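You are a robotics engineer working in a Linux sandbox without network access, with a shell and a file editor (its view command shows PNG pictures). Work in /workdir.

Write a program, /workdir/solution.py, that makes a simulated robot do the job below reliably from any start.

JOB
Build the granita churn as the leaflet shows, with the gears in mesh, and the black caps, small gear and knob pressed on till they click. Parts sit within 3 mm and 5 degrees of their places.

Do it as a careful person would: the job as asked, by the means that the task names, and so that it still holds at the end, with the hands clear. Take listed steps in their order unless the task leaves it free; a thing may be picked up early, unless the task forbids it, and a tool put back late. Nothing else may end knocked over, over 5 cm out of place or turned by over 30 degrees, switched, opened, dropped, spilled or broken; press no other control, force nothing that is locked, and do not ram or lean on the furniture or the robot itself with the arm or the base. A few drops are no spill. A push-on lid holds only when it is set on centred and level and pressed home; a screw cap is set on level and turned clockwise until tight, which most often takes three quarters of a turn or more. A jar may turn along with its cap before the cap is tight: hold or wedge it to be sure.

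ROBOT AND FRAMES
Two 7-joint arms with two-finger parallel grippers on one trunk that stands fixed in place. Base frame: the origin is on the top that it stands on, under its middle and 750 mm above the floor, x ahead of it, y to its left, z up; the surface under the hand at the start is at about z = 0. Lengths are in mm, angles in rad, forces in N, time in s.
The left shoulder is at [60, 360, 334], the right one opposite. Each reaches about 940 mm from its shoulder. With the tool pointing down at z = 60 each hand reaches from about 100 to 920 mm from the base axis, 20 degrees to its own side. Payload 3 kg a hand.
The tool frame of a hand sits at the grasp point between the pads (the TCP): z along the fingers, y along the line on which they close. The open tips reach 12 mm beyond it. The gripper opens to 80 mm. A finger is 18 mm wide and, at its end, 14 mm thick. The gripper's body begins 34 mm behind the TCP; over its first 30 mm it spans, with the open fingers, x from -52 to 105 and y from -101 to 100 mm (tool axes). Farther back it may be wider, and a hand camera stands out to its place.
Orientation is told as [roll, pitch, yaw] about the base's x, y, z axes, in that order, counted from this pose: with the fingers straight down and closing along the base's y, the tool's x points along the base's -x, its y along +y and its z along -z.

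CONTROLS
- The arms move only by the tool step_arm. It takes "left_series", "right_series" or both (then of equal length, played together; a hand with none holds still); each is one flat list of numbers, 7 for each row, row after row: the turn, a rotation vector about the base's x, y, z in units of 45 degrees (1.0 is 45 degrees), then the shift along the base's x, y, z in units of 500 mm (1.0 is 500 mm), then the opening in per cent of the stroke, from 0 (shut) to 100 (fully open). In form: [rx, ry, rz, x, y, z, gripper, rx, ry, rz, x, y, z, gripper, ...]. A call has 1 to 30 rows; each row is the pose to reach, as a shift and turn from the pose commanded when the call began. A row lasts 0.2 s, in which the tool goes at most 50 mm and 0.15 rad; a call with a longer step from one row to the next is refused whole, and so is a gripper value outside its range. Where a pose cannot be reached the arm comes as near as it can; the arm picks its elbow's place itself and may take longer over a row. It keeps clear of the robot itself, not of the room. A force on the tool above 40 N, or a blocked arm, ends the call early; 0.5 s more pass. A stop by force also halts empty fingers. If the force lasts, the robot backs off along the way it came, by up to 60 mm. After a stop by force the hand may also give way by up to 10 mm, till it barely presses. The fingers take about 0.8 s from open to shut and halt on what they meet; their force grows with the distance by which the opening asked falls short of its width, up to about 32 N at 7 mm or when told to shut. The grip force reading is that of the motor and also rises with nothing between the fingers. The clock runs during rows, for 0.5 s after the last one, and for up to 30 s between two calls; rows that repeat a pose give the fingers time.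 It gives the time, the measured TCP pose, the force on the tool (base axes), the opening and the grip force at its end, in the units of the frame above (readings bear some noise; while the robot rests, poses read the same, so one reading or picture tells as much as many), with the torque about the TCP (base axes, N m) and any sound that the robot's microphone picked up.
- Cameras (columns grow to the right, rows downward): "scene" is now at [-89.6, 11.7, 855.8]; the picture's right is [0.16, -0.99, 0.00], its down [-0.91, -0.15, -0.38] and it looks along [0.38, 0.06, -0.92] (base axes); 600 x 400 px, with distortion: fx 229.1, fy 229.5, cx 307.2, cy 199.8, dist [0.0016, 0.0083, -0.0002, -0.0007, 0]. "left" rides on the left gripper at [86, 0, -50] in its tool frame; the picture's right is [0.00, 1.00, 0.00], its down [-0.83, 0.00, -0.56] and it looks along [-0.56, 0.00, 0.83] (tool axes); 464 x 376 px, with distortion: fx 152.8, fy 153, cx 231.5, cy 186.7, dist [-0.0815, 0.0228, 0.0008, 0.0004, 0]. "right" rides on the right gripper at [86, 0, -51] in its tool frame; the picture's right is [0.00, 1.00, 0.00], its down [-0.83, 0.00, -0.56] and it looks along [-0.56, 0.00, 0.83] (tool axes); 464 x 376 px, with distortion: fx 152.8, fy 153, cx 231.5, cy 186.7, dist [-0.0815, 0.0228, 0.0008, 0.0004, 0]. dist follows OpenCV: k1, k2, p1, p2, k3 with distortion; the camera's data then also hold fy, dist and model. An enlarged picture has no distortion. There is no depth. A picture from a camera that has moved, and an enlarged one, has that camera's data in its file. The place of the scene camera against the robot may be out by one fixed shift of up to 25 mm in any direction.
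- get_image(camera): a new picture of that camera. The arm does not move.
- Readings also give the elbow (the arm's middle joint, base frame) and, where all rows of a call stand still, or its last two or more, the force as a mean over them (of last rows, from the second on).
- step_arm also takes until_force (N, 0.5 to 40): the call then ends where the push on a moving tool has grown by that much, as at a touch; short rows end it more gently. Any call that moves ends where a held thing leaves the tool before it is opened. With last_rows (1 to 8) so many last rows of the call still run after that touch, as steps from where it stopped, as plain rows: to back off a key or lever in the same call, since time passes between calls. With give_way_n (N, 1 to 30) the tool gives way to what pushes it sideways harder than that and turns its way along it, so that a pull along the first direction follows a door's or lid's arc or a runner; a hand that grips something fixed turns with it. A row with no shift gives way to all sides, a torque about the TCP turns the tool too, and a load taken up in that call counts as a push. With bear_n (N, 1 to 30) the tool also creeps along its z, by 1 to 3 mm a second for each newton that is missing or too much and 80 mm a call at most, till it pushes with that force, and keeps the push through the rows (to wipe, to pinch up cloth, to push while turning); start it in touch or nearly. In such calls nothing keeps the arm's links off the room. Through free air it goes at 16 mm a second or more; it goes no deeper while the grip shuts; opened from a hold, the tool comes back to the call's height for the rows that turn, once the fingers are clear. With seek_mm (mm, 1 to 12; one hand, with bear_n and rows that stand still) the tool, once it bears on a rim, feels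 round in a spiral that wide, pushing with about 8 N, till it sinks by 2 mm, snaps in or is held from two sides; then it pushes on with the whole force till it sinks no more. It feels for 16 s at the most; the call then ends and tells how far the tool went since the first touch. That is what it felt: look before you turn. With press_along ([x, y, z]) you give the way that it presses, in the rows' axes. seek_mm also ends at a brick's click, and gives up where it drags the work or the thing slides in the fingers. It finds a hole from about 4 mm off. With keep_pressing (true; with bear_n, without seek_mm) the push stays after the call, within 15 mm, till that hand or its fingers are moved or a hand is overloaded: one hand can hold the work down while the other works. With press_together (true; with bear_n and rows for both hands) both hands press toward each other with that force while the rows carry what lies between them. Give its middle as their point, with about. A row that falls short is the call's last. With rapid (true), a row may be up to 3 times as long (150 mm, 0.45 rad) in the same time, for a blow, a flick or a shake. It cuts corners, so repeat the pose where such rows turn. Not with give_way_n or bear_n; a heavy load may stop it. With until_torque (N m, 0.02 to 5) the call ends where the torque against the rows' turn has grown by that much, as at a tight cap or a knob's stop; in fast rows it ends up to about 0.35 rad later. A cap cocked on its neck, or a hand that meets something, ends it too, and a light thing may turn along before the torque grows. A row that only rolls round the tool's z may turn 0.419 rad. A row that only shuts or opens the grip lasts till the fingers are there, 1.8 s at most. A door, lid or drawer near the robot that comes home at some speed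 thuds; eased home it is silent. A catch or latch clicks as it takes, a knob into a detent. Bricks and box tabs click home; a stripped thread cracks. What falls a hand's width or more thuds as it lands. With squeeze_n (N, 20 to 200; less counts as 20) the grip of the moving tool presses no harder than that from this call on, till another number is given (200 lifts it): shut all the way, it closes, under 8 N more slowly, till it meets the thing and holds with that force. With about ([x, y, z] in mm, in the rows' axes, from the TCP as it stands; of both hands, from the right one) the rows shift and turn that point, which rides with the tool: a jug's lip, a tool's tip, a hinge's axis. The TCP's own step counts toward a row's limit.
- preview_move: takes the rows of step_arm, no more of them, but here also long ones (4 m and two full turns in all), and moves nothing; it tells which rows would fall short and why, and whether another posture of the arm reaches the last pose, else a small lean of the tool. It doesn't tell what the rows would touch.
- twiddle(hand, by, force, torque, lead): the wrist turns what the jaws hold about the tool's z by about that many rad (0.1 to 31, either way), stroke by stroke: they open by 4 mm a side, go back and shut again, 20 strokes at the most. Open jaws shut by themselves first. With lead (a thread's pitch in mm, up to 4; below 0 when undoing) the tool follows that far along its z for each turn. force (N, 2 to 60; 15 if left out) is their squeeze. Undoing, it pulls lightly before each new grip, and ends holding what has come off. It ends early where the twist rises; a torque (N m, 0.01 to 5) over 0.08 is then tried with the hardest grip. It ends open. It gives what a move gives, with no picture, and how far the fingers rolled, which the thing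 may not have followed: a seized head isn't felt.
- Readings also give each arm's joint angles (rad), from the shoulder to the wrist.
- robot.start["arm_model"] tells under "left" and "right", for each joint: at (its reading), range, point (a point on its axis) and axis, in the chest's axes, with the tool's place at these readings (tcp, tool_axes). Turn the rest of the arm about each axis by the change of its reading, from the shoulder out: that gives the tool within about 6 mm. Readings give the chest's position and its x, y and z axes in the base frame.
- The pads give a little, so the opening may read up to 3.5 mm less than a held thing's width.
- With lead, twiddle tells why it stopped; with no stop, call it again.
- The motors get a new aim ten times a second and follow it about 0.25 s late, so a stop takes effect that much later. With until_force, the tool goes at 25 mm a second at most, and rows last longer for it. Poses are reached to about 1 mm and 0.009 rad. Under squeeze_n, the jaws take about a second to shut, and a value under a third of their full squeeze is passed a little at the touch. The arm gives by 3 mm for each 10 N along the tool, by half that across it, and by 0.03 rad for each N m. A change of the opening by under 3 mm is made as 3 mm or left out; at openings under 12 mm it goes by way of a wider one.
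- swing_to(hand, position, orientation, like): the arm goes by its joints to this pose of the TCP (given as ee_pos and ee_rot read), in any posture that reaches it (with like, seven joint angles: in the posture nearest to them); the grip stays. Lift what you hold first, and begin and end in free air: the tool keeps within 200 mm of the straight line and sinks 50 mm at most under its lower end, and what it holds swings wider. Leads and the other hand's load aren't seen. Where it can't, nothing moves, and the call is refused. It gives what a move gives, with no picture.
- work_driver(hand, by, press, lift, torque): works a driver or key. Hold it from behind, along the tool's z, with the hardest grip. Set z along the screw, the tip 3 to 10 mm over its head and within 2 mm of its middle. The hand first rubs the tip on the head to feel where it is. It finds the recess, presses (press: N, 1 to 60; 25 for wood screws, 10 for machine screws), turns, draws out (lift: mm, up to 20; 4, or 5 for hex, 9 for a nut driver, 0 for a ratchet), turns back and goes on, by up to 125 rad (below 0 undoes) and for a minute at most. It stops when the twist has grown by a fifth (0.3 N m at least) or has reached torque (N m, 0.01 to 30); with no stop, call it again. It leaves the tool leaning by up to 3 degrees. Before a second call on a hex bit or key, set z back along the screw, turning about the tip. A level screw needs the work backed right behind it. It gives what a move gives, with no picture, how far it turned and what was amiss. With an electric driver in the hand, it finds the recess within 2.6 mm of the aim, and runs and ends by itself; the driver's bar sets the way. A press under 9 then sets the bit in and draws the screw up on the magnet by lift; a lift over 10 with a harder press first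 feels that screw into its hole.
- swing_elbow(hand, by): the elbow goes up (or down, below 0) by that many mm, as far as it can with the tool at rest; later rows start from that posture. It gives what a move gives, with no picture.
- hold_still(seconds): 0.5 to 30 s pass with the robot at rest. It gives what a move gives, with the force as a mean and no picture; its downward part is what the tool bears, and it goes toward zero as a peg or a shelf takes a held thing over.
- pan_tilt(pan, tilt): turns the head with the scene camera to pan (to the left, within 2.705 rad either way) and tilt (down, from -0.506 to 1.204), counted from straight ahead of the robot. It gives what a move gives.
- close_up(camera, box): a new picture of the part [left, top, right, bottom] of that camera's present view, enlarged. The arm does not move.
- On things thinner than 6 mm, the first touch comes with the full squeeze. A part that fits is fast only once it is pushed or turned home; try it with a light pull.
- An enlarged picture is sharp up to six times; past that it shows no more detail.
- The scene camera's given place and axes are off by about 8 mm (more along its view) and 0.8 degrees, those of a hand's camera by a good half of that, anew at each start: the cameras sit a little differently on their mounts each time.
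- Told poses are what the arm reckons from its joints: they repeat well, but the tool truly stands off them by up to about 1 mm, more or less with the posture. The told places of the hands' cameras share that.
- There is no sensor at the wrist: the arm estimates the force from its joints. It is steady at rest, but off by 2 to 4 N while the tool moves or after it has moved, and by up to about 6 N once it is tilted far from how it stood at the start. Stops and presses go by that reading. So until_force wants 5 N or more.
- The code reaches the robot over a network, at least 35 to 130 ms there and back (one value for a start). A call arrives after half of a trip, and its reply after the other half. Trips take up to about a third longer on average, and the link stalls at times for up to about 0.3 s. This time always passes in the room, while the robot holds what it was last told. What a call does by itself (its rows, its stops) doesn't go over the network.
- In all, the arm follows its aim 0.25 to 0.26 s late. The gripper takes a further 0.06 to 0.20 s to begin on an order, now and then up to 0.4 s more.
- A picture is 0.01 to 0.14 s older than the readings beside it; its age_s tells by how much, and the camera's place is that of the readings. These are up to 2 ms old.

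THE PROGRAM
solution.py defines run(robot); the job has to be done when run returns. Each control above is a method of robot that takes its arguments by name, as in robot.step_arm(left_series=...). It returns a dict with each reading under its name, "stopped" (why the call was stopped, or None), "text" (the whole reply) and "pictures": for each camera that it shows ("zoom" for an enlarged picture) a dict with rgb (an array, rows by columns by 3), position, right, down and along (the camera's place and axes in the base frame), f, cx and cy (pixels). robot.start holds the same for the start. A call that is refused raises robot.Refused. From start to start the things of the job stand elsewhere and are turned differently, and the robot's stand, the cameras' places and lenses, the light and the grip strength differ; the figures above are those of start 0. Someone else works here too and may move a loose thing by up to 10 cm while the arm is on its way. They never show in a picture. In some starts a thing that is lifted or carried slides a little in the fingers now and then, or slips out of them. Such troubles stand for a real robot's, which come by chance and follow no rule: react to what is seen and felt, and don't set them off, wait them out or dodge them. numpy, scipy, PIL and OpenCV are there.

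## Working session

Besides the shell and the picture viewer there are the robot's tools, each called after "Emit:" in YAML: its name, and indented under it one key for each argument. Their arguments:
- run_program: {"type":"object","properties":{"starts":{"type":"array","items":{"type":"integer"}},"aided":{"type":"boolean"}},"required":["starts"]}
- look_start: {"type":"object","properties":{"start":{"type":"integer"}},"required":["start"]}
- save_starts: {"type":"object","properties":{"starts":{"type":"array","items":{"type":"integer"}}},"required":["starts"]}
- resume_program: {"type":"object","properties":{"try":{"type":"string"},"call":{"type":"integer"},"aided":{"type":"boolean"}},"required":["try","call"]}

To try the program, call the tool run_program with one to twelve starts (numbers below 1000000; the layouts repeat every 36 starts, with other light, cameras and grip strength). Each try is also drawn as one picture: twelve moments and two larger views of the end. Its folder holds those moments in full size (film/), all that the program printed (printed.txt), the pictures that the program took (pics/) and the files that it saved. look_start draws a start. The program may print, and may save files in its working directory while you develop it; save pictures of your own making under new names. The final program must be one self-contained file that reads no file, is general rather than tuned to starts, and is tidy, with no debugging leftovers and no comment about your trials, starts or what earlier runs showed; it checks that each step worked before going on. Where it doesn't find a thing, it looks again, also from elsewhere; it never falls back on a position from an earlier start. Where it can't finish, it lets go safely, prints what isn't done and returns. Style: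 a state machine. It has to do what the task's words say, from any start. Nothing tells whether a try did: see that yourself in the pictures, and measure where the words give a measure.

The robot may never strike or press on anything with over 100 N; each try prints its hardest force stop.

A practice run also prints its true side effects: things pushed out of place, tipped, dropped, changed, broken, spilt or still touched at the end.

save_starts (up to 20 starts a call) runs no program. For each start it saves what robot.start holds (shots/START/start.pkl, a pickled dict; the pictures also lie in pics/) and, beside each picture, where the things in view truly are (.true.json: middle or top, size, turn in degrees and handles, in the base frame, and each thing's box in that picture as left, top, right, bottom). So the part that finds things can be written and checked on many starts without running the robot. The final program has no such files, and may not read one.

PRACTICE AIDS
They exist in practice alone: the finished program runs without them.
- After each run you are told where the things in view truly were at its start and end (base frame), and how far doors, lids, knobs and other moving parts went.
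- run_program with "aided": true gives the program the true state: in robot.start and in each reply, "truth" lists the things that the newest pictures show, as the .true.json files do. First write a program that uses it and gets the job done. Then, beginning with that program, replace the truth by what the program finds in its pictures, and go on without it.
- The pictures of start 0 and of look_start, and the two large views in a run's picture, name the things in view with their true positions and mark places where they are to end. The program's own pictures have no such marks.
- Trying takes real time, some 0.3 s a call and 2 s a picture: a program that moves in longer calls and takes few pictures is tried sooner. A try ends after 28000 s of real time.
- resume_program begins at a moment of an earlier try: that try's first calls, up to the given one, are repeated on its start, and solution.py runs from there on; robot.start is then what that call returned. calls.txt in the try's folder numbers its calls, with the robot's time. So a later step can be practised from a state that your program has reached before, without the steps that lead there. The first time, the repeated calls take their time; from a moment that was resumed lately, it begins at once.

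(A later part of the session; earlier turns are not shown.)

```bash
cd /workdir && wc -l src/*.py && ls dev runs | head -150
```

```text
   102 src/a_geom.py
   149 src/b_shape.py
   192 src/c_parts.py
   302 src/d_fit.py
   213 src/e_arm.py
   202 src/f_hand.py
   318 src/g_kit.py
   279 src/h_survey.py
   885 src/i_churn.py
  2642 total
dev:
__pycache__
build.sh
caldata.py
caltest.py
caltest2.py
data.py
debug.py
drops.py
drops.txt
drops_all.txt
droptest.py
e1.py
e2.py
ex.py
gear2.py
gear3.py
geardata.py
gears.pkl
hard
hd.py
heaps.py
k0.py
knobdata.py
knobprof.py
knobs.pkl
knobtest.py
lay
lay.py
lg.sh
lib.py
loc1.py
loc2.py
loc3.py
log.txt
m2.py
m3.py
m_parts.py
m_stand.py
merits.py
mode.txt
mont.py
mounts0.pkl
off.py
plan.py
planfall.py
relay.py
resume.txt
seat2.py
seat3.py
seat4.py
seat5.py
seat6.py
seats.pkl
seattest.py
show.py
slips.py
slips2.py
stub.py
stuck.py
sub.py
surv.py
t_fk.py
watch.sh
why.py
why2.py
why3.py
why4.py
x0.py
zoom.py

runs:
003_start0
004_start0
005_start0
006_start0
007_start0
007_start10
007_start2
007_start6
008_start0
009_start0
010_start0
011_start0
012_start0
013_start0
014_start0
015_start0
016_start0
017_start0
018_start0
019_start0
020_start0
021_start6
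022_start0
023_start0
024_start0
025_start1
025_start2
026_start2
027_start2
028_start2
029_start2
030_start2
031_start2
032_start2
033_start2
034_start39
034_start41
034_start42
034_start44
034_start45
034_start46
034_start47
034_start51
034_start56
034_start58
034_start65
034_start67
035_start41
035_start42
035_start51
035_start65
035_start67
035_start69
035_start70
036_start40
036_start43
036_start48
036_start49
036_start50
036_start52
036_start75
037_start75
037_start77
037_start78
037_start80
037_start81
037_start82
037_start83
038_start82
039_start72
039_start73
039_start74
039_start89
039_start90
039_start91
039_start93
040_start103
040_start105
```

```bash
cd /workdir && cat src/g_kit.py
```

```text
# ---------------------------------------------------------------- how the parts lie, are held and go together

CELL = 3.0
BENCH = np.stack(np.meshgrid(np.arange(-20, 790, CELL), np.arange(-1000, 790, CELL), indexing='ij'), -1)
PAD = np.array([(x, 0, z) for x in np.linspace(-9, 9, 19) for z in np.linspace(-7, 11.7, 19)])
LEANS = ((0.0, 0.0), (0.2, 0.5), (-0.2, 0.6), (0.4, 1.0), (-0.4, 1.2), (0.6, 1.8))
FINE = (0.0, PI / 36, -PI / 36)
EASY, HARD = 5.5, 30.0  # bounds on the cost of a plan; a grasp that costs more will only do for a tug

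# The closing fingers move the part on the bench by `swing`. They come in along their own axis for the last `entry` mm.
Grasp = collections.namedtuple('Grasp', 'pose width cost swing entry', defaults=[np.eye(4), 0.0])


def skew_of(grasp):
    """The angle by which the closing fingers turn the part."""
    return np.arccos(min(np.trace(grasp.swing) / 2 - 1, 1))


def pinches(width, tip, top, headings, leans=LEANS, x=0.0, y=0.0, cost=0.0, beyond=0.0):
    """Grasps with the fingertips at the height `tip`, and the pads, as far as they lie below `top`, around (x, y).

    That point lies `beyond` mm farther out toward the tips of a leaning hand.
    """
    grasps = []
    for heading, (lean, lean_cost) in itertools.product(headings, leans):
        pose = tool_at(0, 0, 0, heading, lean)
        pad, ahead = carry(pose, PAD), unit(pose[:3, 2] * (1, 1, 0))
        z = max(tip - pad[:, 2].min(), 2.5 - carry(pose, hand_corners(0)[8:])[:, 2].min())
        touching = pad[pad[:, 2] + z < top]
        if len(touching) > 12:
            middle = touching.mean(0) + beyond * ahead
            if np.sum(np.abs((touching - middle) @ ahead + 2 * (cost > HARD)) < 0.5) >= 3:
                grasps.append(Grasp(shift(x - middle[0], y - middle[1], z) @ pose, width, cost + lean_cost))
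    return grasps


def reaches(width, tip, top, headings, cost=0.0):
    """Grasps with the hand leaning far over, for things that lie close to the robot."""
    leans = ((-0.55, 2.0), (0.8, 2.2), (0.88, 2.4), (0.95, 2.6), (-0.62, 2.8))
    return [grasp for beyond in (0, 3, 5.5, 8, 10.5) for grasp in pinches(
        width, tip, top, headings, leans, cost=cost + beyond ** 2 / 12 + HARD * (beyond > 4), beyond=beyond)]


def askew(grasps):
    """The grasps, and the same with the hand turned so that it has to swing the part round as it closes."""
    return grasps + [Grasp(turn(Z * skew) @ grasp.pose, grasp.width, grasp.cost + 3 + 4 * abs(skew), turn(Z * skew))
                     for grasp in grasps for skew in (0.3, -0.3, 0.65, -0.65)]


def slants(width, x, z, y=0.0, cost=0.0, entry=0.0):
    """Grasps at a point by a hand that leans toward +x; leaning the other way, it turns that side of the part up."""
    leans = ((0, PI / 4, 0.0), (0, 0.62, 0.3), (0, 0.95, 0.3), (PI, -PI / 4, 0.3), (PI, -0.62, 0.5))
    return [Grasp(tool_at(x, y, z, heading, lean), width, cost + extra, entry=entry) for heading, lean, extra in leans]


def lifts(width, tip, top, places=(0,), headings=(0, PI)):
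    """Grasps, at some places along x, that only serve to bring a fallen part to a better spot."""
    leans = LEANS + ((-0.55, 2.0), (0.85, 2.4))
    return [grasp for x in places for grasp in pinches(width, tip, top, headings, leans, x, cost=EASY + abs(x) / 30)]


def drags(top, places=(0,)):
    """Grasps of no width: the fingertips only bear on the top of a fallen part, to draw it out of a tight spot."""
    grasps = []
    for x, heading, lean in itertools.product(places, spins(PI / 6), (0, 0.45, -0.45, 0.9)):
        pose = tool_at(0, 0, 0, heading, lean)
        touch = carry(pose, (-9 * np.sign(lean), 0, 11.7))
        grasps.append(Grasp(shift(*(x, 0, top) - touch) @ pose, 0.0, HARD + 15 + 2 * abs(lean) + abs(x) / 20))
    return grasps


def spins(period):
    """The turns after which a thing is the same again; a period of 0 stands for a round thing."""
    return np.arange(0, 2 * PI - 0.01, period or PI / 12)


class Rest:
    """A way in which a part lies on the bench; `pose` is the part's pose in a frame on the bench below it.

    It is looked for at the height `level`. It is the same again after a turn by `period`,
    and nearly the same after one by `alike`.
    """

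    def __init__(self, shape, level, period, grasps, alike=None, pose=np.eye(4)):
        self.shape, self.level, self.pose = shape.moved(pose), level, pose
        self.period, self.alike = period, alike or period
        self.grasps = sorted(grasps, key=lambda grasp: grasp.cost)
        self.radius, self.plain = norm(self.shape.skin[:, :2]).max(), self

    def propped(self, tilt):
        """The same rest, tilted and lifted by other things; its `plain` rest is this one."""
        grasps = [grasp._replace(pose=tool, cost=grasp.cost + 1 + tool[2, 2], entry=max(grasp.entry, 25) * bool(grasp.width))
                  for grasp, yaw in itertools.product(self.grasps, spins(self.period))
                  if skew_of(grasp) < 0.01 and (tool := tilt @ turn(Z * yaw) @ grasp.pose)[2, 2] < -0.4]
        rest = Rest(self.shape.moved(inverse(self.pose)), self.level, 2 * PI, grasps, pose=tilt @ self.pose)
        rest.plain = self
        return rest

    def stencil(self):
        """Weights, a millimetre apart, that respond to the paint as it shows from straight above."""
        reach = np.arange(-np.ceil(self.radius) - 21, np.ceil(self.radius) + 22)
        points = np.stack(np.meshgrid(reach, reach, [0], indexing='ij'), -1).reshape(-1, 3)
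        inside = np.concatenate([self.shape.shows_paint(chunk, Z * 1e5) for chunk in np.array_split(points, 20)])
        apart = ndimage.distance_transform_edt(~inside.reshape(len(reach), -1))
        inside, around = apart < 1.5, (apart > 6) & (apart < 20)
        return (inside / inside.sum() - 0.9 * around / around.sum()).astype(np.float32)

    def response(self, share, yaw):
        size = len(self.stencil)
        cells = 2 * int(size / CELL / 2) + 1
        warp = cv2.getRotationMatrix2D((size // 2, size // 2), np.degrees(yaw), 1 / CELL)
        warp[:, 2] += cells // 2 - size // 2
        weights = cv2.warpAffine(cv2.GaussianBlur(self.stencil, (0, 0), CELL / 2), warp, (cells, cells))
        return cv2.filter2D(share, -1, weights * CELL ** 2, borderType=cv2.BORDER_REPLICATE)


# Built in, a part is the same again after a turn by `period`. It is laid out in the first of its `rests`;
# after a fall it may be in another one. Let go in one of its `brinks`, it tips over into the first.
Kind = collections.namedtuple('Kind', 'name shape period rests brinks')


def upright(name, shape, level, period, grasps, alike=None):
    return Kind(name, shape, period, [Rest(shape, level, period, grasps, alike)], [])


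def add_side(kind, height, grasps, spin=0.0, alike=PI, shape=None):
    """Lets a part lie with its axis at `height` and its top toward +x."""
    pose = shift(-kind.shape.skin[:, 2].max() / 2, 0, height) @ turn(Y * PI / 2) @ turn(Z * spin)
    kind.rests.append(Rest(shape or kind.shape, 1.5 * height, 2 * PI, grasps, alike, pose))


def add_upside_down(kind, grasps, spin=0.0):
    top = kind.shape.skin[:, 2].max()
    kind.rests.append(Rest(kind.shape, top, kind.period, grasps, pose=shift(z=top) @ turn(Y * PI) @ turn(Z * spin)))


def add_on_edge(bridge, side):
    """Lets the bridge stand on one of its long edges, or lean from there on its axle; it is taken by the other edge."""
    on_edge = shift(z=15) @ turn(X * side * PI / 2) @ shift(z=-BRIDGE_THICKNESS / 2)
    plumb = [grasp for x in (0, 20, -20, 62, -62, 88, -88)
             for grasp in pinches(BRIDGE_THICKNESS, 15, 30, (0, PI), LEANS + ((0.85, 2.4),), x, cost=abs(x) / 30)]

    def rolled(angle):
        roll = turn(X * side * angle) @ shift(z=-22)
        return raised(roll, -carry(roll @ on_edge, bridge.shape.skin)[:, 2].min())

    for lying, holding in ((0, [0]), (0.634, [0.35, 0])):
        grasps = [Grasp(rolled(held) @ grasp.pose, grasp.width, grasp.cost + 4 * (lying - held),
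                        rolled(held) @ inverse(rolled(lying)), 25) for held in holding for grasp in plumb]
        bridge.rests.append(Rest(bridge.shape, 20, 2 * PI, grasps, PI, rolled(lying) @ on_edge))
    bridge.brinks.append(rolled(-0.45) @ on_edge)


def knob_kind():
    """The knob lies on its side: a hand that leans one way takes it, and leans the other way to set it on."""
    shape, lying = knob_shape(), shift(-16.5, 0, 8.5) @ turn(Y * np.radians(88))
    grasps = (pinches(18, 1.4, 15.6, [0], ((PI / 4, 0.0), (0.65, 0.4), (0.92, 0.6)), x=2.5)
              + askew(pinches(18, 1.4, 15.6, [0, PI], LEANS[:5], cost=EASY) + reaches(18, 1.4, 13, [0, PI], EASY))
              + pinches(33, 1.4, 15.6, [PI / 2, -PI / 2], LEANS[:5], cost=EASY + 3)
              + reaches(33, 1.4, 13, [PI / 2, -PI / 2], EASY + 3))
    return Kind('knob', shape, 0, [Rest(shape, 9, 2 * PI, grasps, PI, lying)], [])


STAND = upright('stand', stand_shape(), 80, PI, [])
PACK = upright('chiller pack', pack_shape(), 80, PI,
               askew(pinches(20, 75.8, 92, [0]) + reaches(20, 75.8, 92, [0]))
               + pinches(66, 75.8, 92, [PI / 2], cost=0.2) + pinches(66, 82, 92, [PI / 2], cost=1.7)
               + [grasp for x in (20, -20) for grasp in pinches(20, 75.8, 92, [0], x=x, cost=1.2)]
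               + reaches(66, 80, 92, [PI / 2]))
CAN = upright('can', can_shape(), 103, 0,
              pinches(3.6, 78, 105, [0, PI], y=40.6) + pinches(3.6, 95.7, 105, [0, PI], y=40.6, cost=2.5))
PADDLE = upright('paddle', paddle_shape(), 70, PI / 2, pinches(10, 110, 134, np.arange(4) * PI / 8))
LID = upright('lid', lid_shape(), 9, 0,
              pinches(27, 12, 27, [0]) + pinches(27, 17, 27, [0], cost=2.0) + reaches(27, 13, 27, FINE))
BRIDGE = upright('bridge', bridge_shape(), 6, 2 * PI,
                 [grasp for x in (2, 18, -15, 55, -50, 88, -88) for grasp in pinches(
                     30, 1.6, 9, [0, PI], x=x, cost=abs(x - 2) / 15)]
                 + pinches(7.5, 11.5, 24, np.arange(1, 24) * PI / 12, x=AXLE_X, cost=5.0), PI)
CAP = upright('cap', cap_shape(), 12, 0, pinches(19, 2.2, 16, [0]) + reaches(19, 2.2, 16, FINE))
SMALL_GEAR = upright('small gear', small_gear_shape(), 10, PI / 6,
                     pinches(16.5, 13.2, 20.5, [0, PI / 12]) + reaches(16.5, 13, 20.5, np.arange(4) * PI / 24))
LARGE_GEAR = upright('large gear', large_gear_shape(), 8, 2 * PI,
                     pinches(50.5, 1.6, 11, spins(PI / 12)) + reaches(50.5, 1.6, 11, spins(PI / 12)), PI / 12)
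CRANK_PIN = with_crank_pin(Shape(GREY))
KNOB = knob_kind()

add_side(PACK, 10.05, slants(66, 43.6, 16.4) + slants(66, 30, 16.4, cost=0.5) + slants(66, 30, 20, cost=1.5)
         + lifts(66, 1.6, 17, (0, 20, -20, 36, -36)) + drags(20.1, (0, 34, -34)), PI / 2, shape=striped_pack_shape())
add_side(PACK, 33.05, slants(20, 43.6, 48) + slants(20, 32, 54, cost=0.5) + lifts(20, 46, 63, (0, 20, -20, 36, -36))
         + drags(66.1, (0, 28, -28)), shape=striped_pack_shape())
add_side(CAN, 42, slants(4.5, 47, 45, 40.3, entry=40) + slants(4.5, 47, 45, -40.3, entry=40) + drags(83.5, (0, 30, -30)))
add_side(PADDLE, 27.4, slants(10, 48, 29) + lifts(10, 15, 33, (20, 45)) + lifts(54.9, 42, 57, (-20, -50)), PI / 4, 2 * PI)
add_on_edge(BRIDGE, 1)
add_on_edge(BRIDGE, -1)
add_side(CAP, 10, slants(19, 8, 16.4) + slants(19, 11, 20, cost=1.0) + lifts(19, 1.6, 18)
         + lifts(18, 1.6, 17, headings=(PI / 2, -PI / 2)) + drags(19.5), alike=PI / 2)
add_upside_down(CAP, slants(19, 10, 20) + lifts(19, 2.2, 16, headings=[0]))
add_side(SMALL_GEAR, 13.3, slants(16.5, 16.5, 16.4) + lifts(26.4, 1.6, 20, [-5])
         + lifts(22, 3, 20, headings=(PI / 2, -PI / 2)) + drags(26, [-5]), PI / 12)
add_upside_down(SMALL_GEAR, slants(26.4, 6.7, 20) + lifts(26.4, 9, 22, headings=[0]), PI / 12)

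# The leaflet's steps. A part goes to the place `at` on its `base`, at the height `z` and the turn `yaw`
# in the stand's frame. It first meets something `lead` mm above that.
Step = collections.namedtuple('Step', 'kind base at z yaw lead clicks')
STEPS = (
    [Step(PACK, STAND, carry(pose, -Y * SLOT_Y)[:2], FLOOR_Z, yaw_of(pose), 73, False) for pose in QUARTERS]
    + [Step(CAN, STAND, (0, 0), FLOOR_Z, 0, 94, False),
       Step(PADDLE, STAND, (0, 0), 16, 0, 101, False),
       Step(LID, PADDLE, (0, 0), 110, 0, 55, False),
       Step(BRIDGE, STAND, (0, 0), BRIDGE_Z, 0, 25, False)]
    + [Step(CAP, STAND, (side * POST_X, 0), 150, 0, 14, True) for side in (1, -1)]
    + [Step(SMALL_GEAR, BRIDGE, (0, 0), 150.8, 0, 15, True),
       Step(LARGE_GEAR, BRIDGE, (AXLE_X, 0), 151, -PI / 2, 16, False),
       Step(KNOB, LARGE_GEAR, (CRANK_RADIUS, 0), 163.3, 0, 14, True)])


class Part:
    """A part of the kit. Its pose is told in the frame of its `holder`: the bench (None), a hand or the stand."""

    def __init__(self, kind, rest, spot):
        self.kind, self.shape = kind, kind.shape
        self.lay(rest, spot)

    def lay(self, rest, spot):
        self.rest, self.holder, self.local = rest, None, spot @ rest.pose

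    def attach(self, holder, pose):
        self.holder, self.local = holder, inverse(holder.pose) @ pose

    @property
    def pose(self):
        return self.local if self.holder is None else self.holder.pose @ self.local

    @property
    def spot(self):
        return self.pose @ inverse(self.rest.pose)

    @property
    def skin(self):
        return carry(self.pose, self.shape.skin)

    @property
    def propped(self):
        return self.rest is not self.rest.plain


# ---------------------------------------------------------------- choosing a grasp and the ways to and from it

# The poses of a way lead from free air down to the `end`-th of the poses that were on offer.
Way = collections.namedtuple('Way', 'cost poses lift posture end')
NEAR, RELEASE = 35.0, 9.0
NO_LOAD = -50 * Z[None]  # a point inside the hand
DRIFTS = ((0, 0.0), (70, 0.0), (70, 0.9), (70, -0.9), (130, 0.0), (110, 1.5), (110, -1.5))  # how far, and which way round


def opening_for(grasp):
    skew = skew_of(grasp)
    return min(Hand.STROKE, (grasp.width + 18 * np.sin(skew)) / np.cos(skew) + 12)


def hold_of(rest, grasp):
    """The tool's pose in the frame of the part, once the fingers have closed on it."""
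    return inverse(grasp.swing @ rest.pose) @ grasp.pose


def tightness(room):
    return 2.5 * np.exp(-room / 7) if room > 1.5 else np.inf


def on_bench(kind, pose):
    return carry(pose, kind.shape.skin)[:, 2].min() < FLOOR_Z / 2


def priced(room, targets, hold, gap):
    """The (cost, tool pose) pairs for holding a part at each of the `targets` (cost, pose)."""
    return [(cost + tightness(room.around_hand(pose @ hold, gap)), pose @ hold) for cost, pose in targets]


def between(start, end, count):
    return [shift(*(origin(end) - origin(start)) * share) @ start for share in np.linspace(0, 1, count)]


def passable(room, near, hover, gap, load):
    """Whether the hand and its load have room between two poses."""
    poses = between(near, hover, 13)
    passed = np.vstack([carry(pose, load) for pose in poses[4::2]])
    slanting = norm(origin(hover)[:2] - origin(near)[:2]) > 1
    return (room.around_trunk(passed) > 4 and (not slanting or room.around_points(passed, False).min() > 3)
            and all(room.around_hand(pose, gap) > 1.5 for pose in poses))


def best_way(room, arm, ends, gap, load, bound, plumbs=(NEAR, 22.0), rise=130.0):
    """The cheapest way down to one of the `ends` (cost, tool pose), with `load` (points) in the hand on part of it.

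    Its last stretch, as long as one of the `plumbs`, is plumb. Close to the robot it may come in on a slant.
    """
    best = None
    for index, (cost, end) in sorted(enumerate(ends), key=lambda each: each[1][0]):
        if cost >= bound:
            break
        outward = np.r_[min(origin(end)[:2] - np.vstack([(0, 0), room.trunk.axes]), key=norm), 0]
        close = norm(outward) < 300
        least = close and room.best_posture(arm, [end], bound - cost)
        for (drift, aside), lift in itertools.product(DRIFTS, plumbs) if least else [(DRIFTS[0], plumbs[0])] * (not close):
            extra = cost + drift / 300 + abs(aside) / 2 + (plumbs[0] - lift) / 15
            if close and extra + least[0] >= bound:
                continue
            near, hover = raised(end, lift), shift(*carry(turn(Z * aside), drift * unit(outward)) + Z * rise) @ end
            if close and not passable(room, near, hover, gap, load):
                continue
            found = room.best_posture(arm, between(hover, near, 2 + close) + [end], bound - extra)
            if found and (close or passable(room, near, hover, gap, NO_LOAD)):
                bound = extra + found[0]
                best = Way(bound, [hover, near, end], lift, found[1], index)
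    return best
```

```bash
cd /workdir && sed -n 1,450p src/i_churn.py
```

```text
# ---------------------------------------------------------------- the state machine

STATIONS = {'right': [(240, -880), (420, -770), (240, -660), (420, -550), (240, -440), (420, -330), (240, -220),
                      (420, -110), (190, -50)],
            'left': [(190, 130), (420, 110), (270, 250), (420, 330), (240, 440)]}
SURVEY_HEIGHT, BELOW_FINGERS = 400.0, (100, 0, 364, 214)
ROUND_THE_STAND = ((-1.6, 290, 10, 0), (-0.6, 330, 130, 0.3), (0.3, 300, -110, -0.4), (1.3, 290, 10, 0),
                   (2.6, 290, 10, 0), (0, 340, -250, -0.6), (0, 400, 0, 0), (0.4, 420, -330, -0.6))
PARKED = {'right': tool_at(280, -560, 600), 'left': tool_at(260, 490, 620)}
MOST_SETBACKS, MOST_STATES = 36, 200  # for one part
IN_HAND = (1.5, 0.5, 1.5, 0.02, 0.04, 0.01)
TOUCH, BUMP = 7.0, 16.0  # forces

Plan = collections.namedtuple('Plan', 'cost part hand grasp part_pose fetch bring target')


class Churn:
    """Each state is a method that does its share of the job and returns the next state."""

    def __init__(self, robot):
        self.robot = robot
        self.hands = [Hand(robot, name) for name in ('right', 'left')]
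        self.trunk = Trunk([hand.arm.shoulder for hand in self.hands])
        unexplored = BENCH[::8, ::8].reshape(-1, 2)
        self.clutter = as_balls(np.c_[unexplored, np.where(unexplored[:, 0] > 400, 250, 150)], 12.0)
        self.walls = np.array([740.0, 700.0])
        bare = Room(self.clutter, self.walls, self.trunk, MAST_BALLS)
        self.parks = {hand.name: bare.best_posture(hand.arm, [PARKED[hand.name]])[1] for hand in self.hands}
        self.close_views, self.wide_views = [], []
        self.stand, self.parts, self.built = None, [], []
        self.plan = None  # for the part that is being dealt with
        self.aim = np.eye(4)  # that part's planned turn on its seat
        self.bias, self.clarity = np.eye(4), 1.0  # how that part showed in the fingers when it was taken
        self.clicks = 0  # how many the hand had heard before that part
        self.retreat = None  # the height and the pose by which the hand gets back into free air
        self.traces = collections.defaultdict(list)  # where the missing parts of each kind were last
        self.clues = []  # those of these places that are still to be searched
        self.leads, self.decoys = [], []  # where something like it was seen, and where that proved to be something else
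        self.setbacks, self.barred, self.trouble, self.failed = 0, [], None, None

    def run(self):
        state, states_spent = self.rise, collections.Counter()
        while state:
            states_spent[len(self.built)] += 1
            if self.setbacks >= MOST_SETBACKS or states_spent[len(self.built)] > MOST_STATES:
                return self.give_up()
            try:
                state = state()
            except (Trouble, self.robot.Refused) as trouble:
                print(f'{state.__name__}: {trouble}')
                self.setbacks, self.trouble, self.failed = self.setbacks + 1, trouble, state
                state = self.recover

    @property
    def step(self):
        return STEPS[len(self.built)]

    @property
    def part(self):
        return self.plan.part

    @property
    def hand(self):
        return self.plan.hand

    # ------------------------------------------------------------ helpers: moving about

    def other(self, hand):
        return self.hands[hand is self.hands[0]]

    def room(self, hand, without=None, parked=True):
        """What a hand must keep clear of, with the other arm parked or where it is."""
        other = self.other(hand)
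        things = [as_balls(part.skin, 0.0) for part in self.parts if part is not without
                  and part.holder not in self.hands and not (without and part.holder is without)]
        links = np.vstack([other.arm.column,
                           other.arm.balls(self.parks[other.name] if parked else other.joints, other.load)])
        return Room(np.vstack([self.clutter] + things), self.walls, self.trunk,
                    np.vstack([MAST_BALLS, links + (0, 0, 0, 18), (*other.arm.shoulder, Trunk.SHOULDER_FENCE)]))

    def park(self, hand):
        if norm(origin(hand.pose) - origin(PARKED[hand.name])) > 20:
            hand.travel(self.parks[hand.name], self.room(hand, parked=False))

    def go(self, hand, posture):
        """Takes a hand to a posture, once the other arm is out of the way."""
        self.park(self.other(hand))
        hand.travel(posture, self.room(hand))

    def go_to(self, way):
        """Takes the hand to the top of a way, and asks the robot whether it would follow it down."""
        try:
            self.go(self.hand, way.posture)
            if not self.hand.can_follow(between(*way.poses[1:], 5)):
                raise NoWay(f'the {self.hand.name} arm cannot reach down as planned')
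        except NoWay:
            self.barred.append((self.hand.name, way.poses[-1]))
            raise
        self.retreat = way.poses[1][2, 3], way.poses[0]

    def back_off(self):
        """Takes the hand straight up, and from there as far back to where it came down from as the arm will go."""
        if self.retreat:
            (height, hover), hand = self.retreat, self.hand
            with contextlib.suppress(FellShort):
                if hand.pose[2, 3] < height - 2:
                    hand.move(raised(hand.pose, height - hand.pose[2, 3]), pace=12)
            with contextlib.suppress(FellShort):
                if hand.pose[2, 3] < hover[2, 3] - 5:
                    hand.move(hover, pace=25)
            self.retreat = None

    def let_go(self):
        self.hand.unload()
        self.hand.grip(self.plan.grasp.width + RELEASE)
        if self.plan.grasp.entry and self.retreat:
            self.hand.slide(-self.hand.pose[:3, 2] * self.plan.grasp.entry, pace=10)
        self.back_off()

    def visit(self, hand, poses, count):
        """Takes the hand to as many of the poses as it can reach, up to `count`; yields at each."""
        room = self.room(hand)
        for pose in poses:
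            found = count and room.around_hand(pose, hand.gap) > 15 and room.best_posture(hand.arm, [pose], 3.0)
            if found and room.around_arm(hand.arm, found[1], hand.load) > 10:
                try:
                    self.go(hand, found[1])
                except NoWay:
                    continue
                count -= 1
                yield pose

    def circle_over(self, hand, point, height, count):
        """Visits poses from which the hand's camera looks down on a point from several sides."""
        heading = yaw_of(hand.pose @ POINTING_DOWN)
        poses = [standing(*point[:2], height + back / 3, heading + turned) @ tool_at(-back, 0, 0)
                 for back in (0, 110, 220) for turned in (0, 1.2, -1.2, 2.4, -2.4)]
        return self.visit(hand, poses, count)

    def tour(self, hand, variant):
        """Visits the stations over the hand's side of the bench; each `variant` has other points of view."""
        heading, aside = 0.5 * np.sin(2.0 * variant), 50 * np.sin(1.3 * variant)
        stations = [tool_at(x, y + aside, SURVEY_HEIGHT, heading) for x, y in STATIONS[hand.name]]
        return self.visit(hand, stations, len(stations))

    # ------------------------------------------------------------ helpers: looking

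    def screened(self, views, part):
        """The views, with the hand and all the other parts as what may hide `part`."""
        for view in views:
            view.blockers[1:] = [(other.shape, other.pose) for other in self.parts if other is not part
                                 and norm(origin(other.pose) - origin(part.pose)) < 250]
        return views

    def look(self, hand, part, margin):
        return self.screened([hand.look_at(part.skin[::20], margin)], part)[0]

    def views_over(self, points, margin, height):
        """Pictures of some points from several sides, by the nearer hand if it can get there."""
        middle, hands = np.atleast_2d(points).mean(0), [hand for hand in self.hands if hand.aimed]
        busy = self.plan and self.hand
        for hand in sorted(hands, key=lambda each: norm(each.arm.shoulder - middle) - 300 * (each is busy)):
            if hand.opening < Hand.STROKE and not hand.held_gap:
                hand.grip(Hand.STROKE)
            if views := [hand.look_at(points, margin) for _ in self.circle_over(hand, middle, height, 3)]:
                return views
        return []

    def views_round_stand(self, hand):
        x, y, _ = origin(self.stand.pose)
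        ahead = np.arctan2(y - hand.arm.shoulder[1], x - hand.arm.shoulder[0])
        poses = [standing(x, y, z, ahead + hand.arm.side * heading) @ tool_at(forward, 0, 0, 0, lean)
                 for heading, z, forward, lean in ROUND_THE_STAND]
        return [self.look(hand, self.stand, 15) for _ in self.visit(hand, poses, 5)]

    def is_new(self, part):
        return not any(overlap(each, part) for each in self.parts)

    def was_there(self, find):
        """A find's merit in the pictures of the survey."""
        return settle(find.rest, find.spot, self.close_views, 3, False)[1]

    def doubt(self, find):
        """What to take off a find's merit for being far from the missing part's traces, or there from the start."""
        away = min((norm(origin(find.spot) - trace) for trace in self.traces[find.kind.name]), default=100)
        return 0.3 * self.was_there(find) + away / 5000 if away > 40 else 0.0

    def sifted(self, views):
        """The views, less those known parts in them that could be taken for the one that is sought."""
        for part in self.parts:
            if part.shape.paint.tint == self.step.kind.shape.paint.tint and (
                    part.holder or part is self.stand or settle(part.rest, part.spot, views, 4, False)[1] > FOUND):
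                for view in views:
                    view.claim(part.shape, part.pose)
        return views

    def strayed(self):
        """Whether the part lies too far from where it was planned for."""
        part, grasp = self.part, self.plan.grasp
        room = self.room(self.hand, without=part).around_hand(part.spot @ grasp.pose, opening_for(grasp))
        return norm(part.skin - carry(self.plan.part_pose, part.shape.skin)).max() > (4 if room > 1 else 0.8)

    def sight_loose(self, span, least, turned):
        """Takes a close look at the part on the bench and updates its pose; its merit must be above `least`.

        The bridge has to earn more, as its long edges still match when it has been moved along them.
        """
        part, least = self.part, 0.62 if self.part.rest is BRIDGE.rests[0] else least
        spot, mark = settle(part.rest, part.spot, [self.look(self.hand, part, span + 6)], span, turned)
        if mark < least:
            raise Lost(f'the {part.kind.name} is not where it was')
        part.lay(part.rest, spot)

    def sight_stand(self, views):
        """Updates the stand's pose, and so those of the parts in it; tells whether the views show enough for that."""
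        stand, views = self.stand, self.screened(views, self.stand)
        if edge_count(stand.shape, stand.pose, views) < 70:
            return False
        for span in (3, 10, 30):
            pose = stand.pose if span == 3 else search(stand.shape, stand.pose, views, (span, span, 0, 0, 0, span / 120))
            pose, support = fit(stand.shape, pose, views, (span, span, 0.3, 0, 0, span / 120))
            if support > 0.62:
                stand.local = pose
                return True
        raise StandMoved('the stand is not where it was')

    def sight_seat(self):
        """Updates the seat's pose by the stand and, where the hand hides that, by the part that bears the seat.

        The large gear is always looked at, as it may have been turned.
        """
        base, stand_seen = self.base(), self.sight_stand([self.look(self.hand, self.stand, 10)])
        free = base.kind is LARGE_GEAR
        if base is self.stand or stand_seen and not free:
            return
        views = [self.look(self.hand, base, 8)]
        if edge_count(base.shape, base.pose, views) > 70:
            starts = base.pose, search(base.shape, base.pose, views, (2.5, 2.5, 2, 0, 0, free * PI / 24))
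            pose, support = best_fit(base.shape, starts, views, (1.5, 1.5, 1.5, 0, 0, 0.04))
            if support < 0.35:
                raise StandMoved(f'the {base.kind.name} is not where it was')
            base.attach(self.stand, crank_turned(pose, views) if free else pose)

    def fit_load(self, view, local):
        """The pose of the held part in the tool's frame, as the view shows it near `local`, and its support."""
        tool, support = fit(self.part.shape.moved(local), view.tool, [view], IN_HAND, (8, 5, 3, 2, 2))
        return inverse(view.tool) @ tool @ local, support

    def sight_load(self):
        """Follows the held part, which may have slid or swung in the fingers."""
        view, last = self.look(self.hand, self.part, 14), self.part.local @ inverse(self.bias)
        seen, support = self.fit_load(view, last)
        if support < self.clarity - 0.04:
            found = search(self.part.shape.moved(last), view.tool, [view], (8, 0, 10, 0, 0.25, 0))
            starts = [inverse(view.tool) @ found] + [shift(*-view.tool[2, :3] * slide) for slide in (3, 6, 9, 12)]
            other = max((self.fit_load(view, start @ last) for start in starts), key=lambda each: each[1])
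            if other[1] > support + 0.06:
                seen, support = other
        if support > 0.4 * self.clarity:
            self.part.local = seen @ self.bias

    def sight_built(self):
        """Looks at the part on its seat from two sides and updates its pose; tells whether it is there."""
        part, hand, views, closer = self.part, self.hand, [], []
        for _ in self.circle_over(hand, origin(part.pose), 260, 2):
            views.append(self.look(hand, self.stand, 10))
            closer.append(self.look(hand, part, 14))
        self.sight_stand(views)
        closer, twist = self.screened(closer, part), 0.05 * bool(part.kind.period)
        starts = [part.pose, search(part.shape, part.pose, closer, (3, 3, 3, 0, 0, twist))]
        pose, support = best_fit(part.shape, starts, closer, (2, 2, 3, 0, 0, twist))
        if support < 0.55:
            higher = search(part.shape, raised(part.pose, 8), closer, (4, 4, 8, 0, 0, 2 * twist))
            pose, support = best_fit(part.shape, (pose, higher), closer, (2, 2, 3, 0.05, 0.05, twist))
        part.attach(self.stand, pose)
        return support > 0.75 or merit(part.shape, pose, closer) > 0.2

    # ------------------------------------------------------------ helpers: planning

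    def base(self):
        return next((part for part in self.built if part.kind is self.step.base), self.stand)

    def seat(self):
        """The pose that the present step's part is to have."""
        step, stand = self.step, self.stand.pose
        x, y, _ = carry(inverse(stand) @ self.base().pose, (*step.at, 0))
        return stand @ standing(x, y, step.z, step.yaw)

    def height(self):
        """How far the part is above its seat."""
        return self.part.pose[2, 3] - self.seat()[2, 3]

    def seats(self, part):
        """The (cost, pose) pairs in which a part may sit on its seat."""
        seat = self.seat()
        if part.kind is not LARGE_GEAR:
            return [(0.0, seat @ turn(Z * yaw)) for yaw in spins(part.kind.period)]
        small = self.built[-1].pose
        across = np.arctan2(*(origin(seat) - origin(small))[1::-1])
        meshing = across - CRANK_TO_TOOTH - (yaw_of(small) + PI / 12 - across) / 2
        first = wrap(meshing - yaw_of(seat), PI / 12)
        return [(EASY if yaw else 0.0, seat @ turn(Z * (first + yaw))) for yaw in spins(PI / 12)]

    def free_spots(self, part, rest, room):
        """Yields spots on the bench, with much room around them, on which a part may be put down in a rest."""
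        grid = np.array([(x, y, 20) for x in range(240, 520, 20) for y in range(-440, 320, 20)], float)
        yaws = np.arange(0, rest.period - 0.01, PI / 6) if rest.alike > 1 else [0.0]
        footprint = thinned(rest.shape.skin * (1, 1, 0), 25)
        space = np.array([room.around_points(grid[:, None] + carry(turn(Z * yaw), footprint)).min(1) for yaw in yaws])
        worth = np.minimum(space, 90) - norm(grid[:, :2] - (330, origin(self.stand.pose)[1])) / 15
        worth[:, norm(grid[:, :2] - origin(part.pose)[:2]) < 30] -= 50
        for trace in itertools.chain(*self.traces.values()):
            worth[:, norm(grid - trace) < 150] -= 60
        worth[space < 20] = -np.inf
        while np.isfinite(worth.max()):
            row, cell = np.unravel_index(worth.argmax(), worth.shape)
            yield standing(*grid[cell, :2], 0, yaws[row])
            worth[row, norm(grid - grid[cell]) < 70] = -np.inf

    def holds(self, part, room):
        """The tool poses, in the part's frame, by which it is held or for which there is room."""
        if part.holder:
            return [inverse(part.local)]
        spots = [part.spot @ turn(Z * yaw) for yaw in spins(part.rest.period)]
        fitting = (grasp for grasp in part.rest.grasps if grasp.cost < HARD
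                   and any(room.around_hand(spot @ grasp.pose, opening_for(grasp)) > 1.5 for spot in spots))
        return [hold_of(part.rest, grasp) for grasp in itertools.islice(fitting, 12)]

    def stopovers(self, part, bound=EASY - 0.5, rest=None, brinks=()):
        """The (cost, pose) pairs in which a part may be put down so that it can then be built in within `bound`.

        In any `rest` but the first it is enough that a hand can then take the part. It may be let go in `brinks`.
        """
        rest, kept, targets = rest or part.kind.rests[0], (part.rest, part.holder, part.local), []
        room = self.room(self.hands[0], without=part)
        holds = self.holds(part, room)
        poses = [turn(Z * yaw) @ pose for pose in brinks or [rest.pose] for yaw in spins(rest.period * (rest.alike > 1))]
        spots = (spot for spot in itertools.islice(self.free_spots(part, rest, room), 250)
                 if any(room.around_hand(spot @ pose @ hold, 40) > 4 for pose in poses for hold in holds))
        for spot in list(itertools.islice(spots, 40 if rest.alike > 1 else 4)):
            part.lay(rest, spot)
            onward = self.best_plan(part, self.seats(part) if rest is part.kind.rests[0] else None, bound)
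            if onward:
                targets += [(onward.cost / 3, spot @ pose) for pose in poses]
            if len(targets) > max(5, len(poses)):
                break
        part.rest, part.holder, part.local = kept
        return targets

    def turnovers(self, part, index=1):
        """The same for a fallen part and its kind's brinks or one of its later rests, as long as that is no step back."""
        rests, brinks = part.kind.rests, part.kind.brinks
        if index > rests.index(part.rest.plain):
            return []
        return self.stopovers(part, brinks=brinks) if brinks and index == 1 else self.stopovers(part, rest=rests[index])

    def allowed(self, hand, ends):
        """The (cost, tool pose) pairs, with no end of cost for those at which this hand has failed."""
        barred = [pose for name, pose in self.barred if name == hand.name]
        return [(np.inf if any(norm(origin(end) - origin(pose)) < 6 and norm(rotvec_between(end, pose)) < 0.12
                               for pose in barred) else cost, end) for cost, end in ends]

    def heights(self, targets):
        """How far over these targets (cost, pose) the way down is plumb, and where it begins: above the posts."""
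        if on_bench(self.step.kind, targets[0][1]):
            return (NEAR,), 130
        return (self.step.lead + 14,), max(self.step.lead + 45, 205 - targets[0][1][2, 3])

    def best_plan(self, part, targets, bound):
        """The cheapest way to take a part to one of the `targets` (cost, pose) or, with None, just to take it.

        With a `bound` over HARD the part is to be tugged, so it needs no room to be lifted.
        """
        rooms = {hand: self.room(hand, without=part) for hand in self.hands if hand.aimed}
        room, best, lifted = next(iter(rooms.values())), None, bound <= HARD
        poses = [part.spot @ turn(Z * yaw) @ part.rest.pose for yaw in spins(part.rest.period)]
        for grasp in part.rest.grasps:
            if grasp.cost + 0.3 >= bound:
                break
            gap, hold = opening_for(grasp), hold_of(part.rest, grasp)
            picks = priced(room, [(grasp.cost, pose) for pose in poses], inverse(part.rest.pose) @ grasp.pose, gap)
            if min(cost for cost, _ in picks) >= bound:
                continue
            places = priced(room, targets or [], hold, grasp.width + RELEASE)
            load = carry(inverse(hold), part.shape.skin[::8]) if lifted else NO_LOAD
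            for hand in rooms:
                change = 0.3 if self.plan and hand is not self.hand else 0.0
                left = bound - change - min((cost for cost, _ in places), default=0.0)
                fetch = best_way(rooms[hand], hand.arm, self.allowed(hand, picks), gap, load, left)
                if fetch and not targets:
                    bound = change + fetch.cost
                    best = Plan(bound, part, hand, grasp, poses[fetch.end], fetch, None, None)
                elif fetch and (bring := best_way(rooms[hand], hand.arm, self.allowed(hand, places), gap, load,
                                                  bound - change - fetch.cost, *self.heights(targets))):
                    bound = change + fetch.cost + bring.cost
                    best = Plan(bound, part, hand, grasp, poses[fetch.end], fetch, bring, targets[bring.end][1])
        return best

    def tug_holds(self, part, count):
        """Up to `count` different plans for taking hold of a part that is to be tugged."""
        kept, plans = self.barred, []
        while len(plans) < count and (plan := self.best_plan(part, None, 3 * HARD)):
            plans.append(plan)
            self.barred = self.barred + [(hand.name, plan.fetch.poses[-1]) for hand in self.hands]
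        self.barred = kept
        return plans

    def best_tug(self, thing, plans, way):
        """The first of the `plans` that will slide a thing along `way`, priced by how well the next part can then be taken."""
        body = np.vstack([part.skin[::4] for part in self.parts if thing in (part, part.holder)])
        rooms, kept = {hand: self.room(hand, without=thing) for hand in self.hands}, thing.local
        for plan in plans:
            start, end, hand = plan.fetch.poses[2], shift(*way) @ plan.fetch.poses[2], plan.hand
            if (passable(rooms[hand], start, end, plan.grasp.width, carry(inverse(start), body))
                    and rooms[hand].best_posture(hand.arm, [start, end])):
                thing.local = shift(*way) @ kept
                away = best_way(self.room(hand, without=plan.part), hand.arm, [(0.0, end)], plan.grasp.width + RELEASE,
                                NO_LOAD, HARD)
                takes = [take.cost for part in self.loose() if away and (take := self.best_plan(part, None, HARD))]
                thing.local = kept
                if away:
                    return takes and plan._replace(cost=min(takes), bring=away)

    def cheapest(self, parts, offer, bound):
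        """The best plan for taking any of the parts to one of the targets on `offer` for it."""
        best = None
        for part in parts:
            targets = offer(part)
            best = targets and self.best_plan(part, targets, best.cost if best else bound) or best
        return best

    def loose(self):
        """The parts on the bench that would do for the present step."""
        return [part for part in self.parts if part.kind is self.step.kind and part.holder is None]

    def missing(self, kind):
        return sum(step.kind is kind for step in STEPS) - sum(part.kind is kind for part in self.parts)

    def mislay(self, part, *poses):
        """Forgets where a part is; it will be looked for where it seemed to be, and then near these poses."""
        self.traces[part.kind.name][:0] = [origin(pose) * (1, 1, 0) for pose in (part.pose, *poses)]
        self.parts.remove(part)

    def adopt(self, plan):
        self.plan, self.aim = plan, inverse(self.seat()) @ plan.target

    # ------------------------------------------------------------ states: getting to know the bench
```

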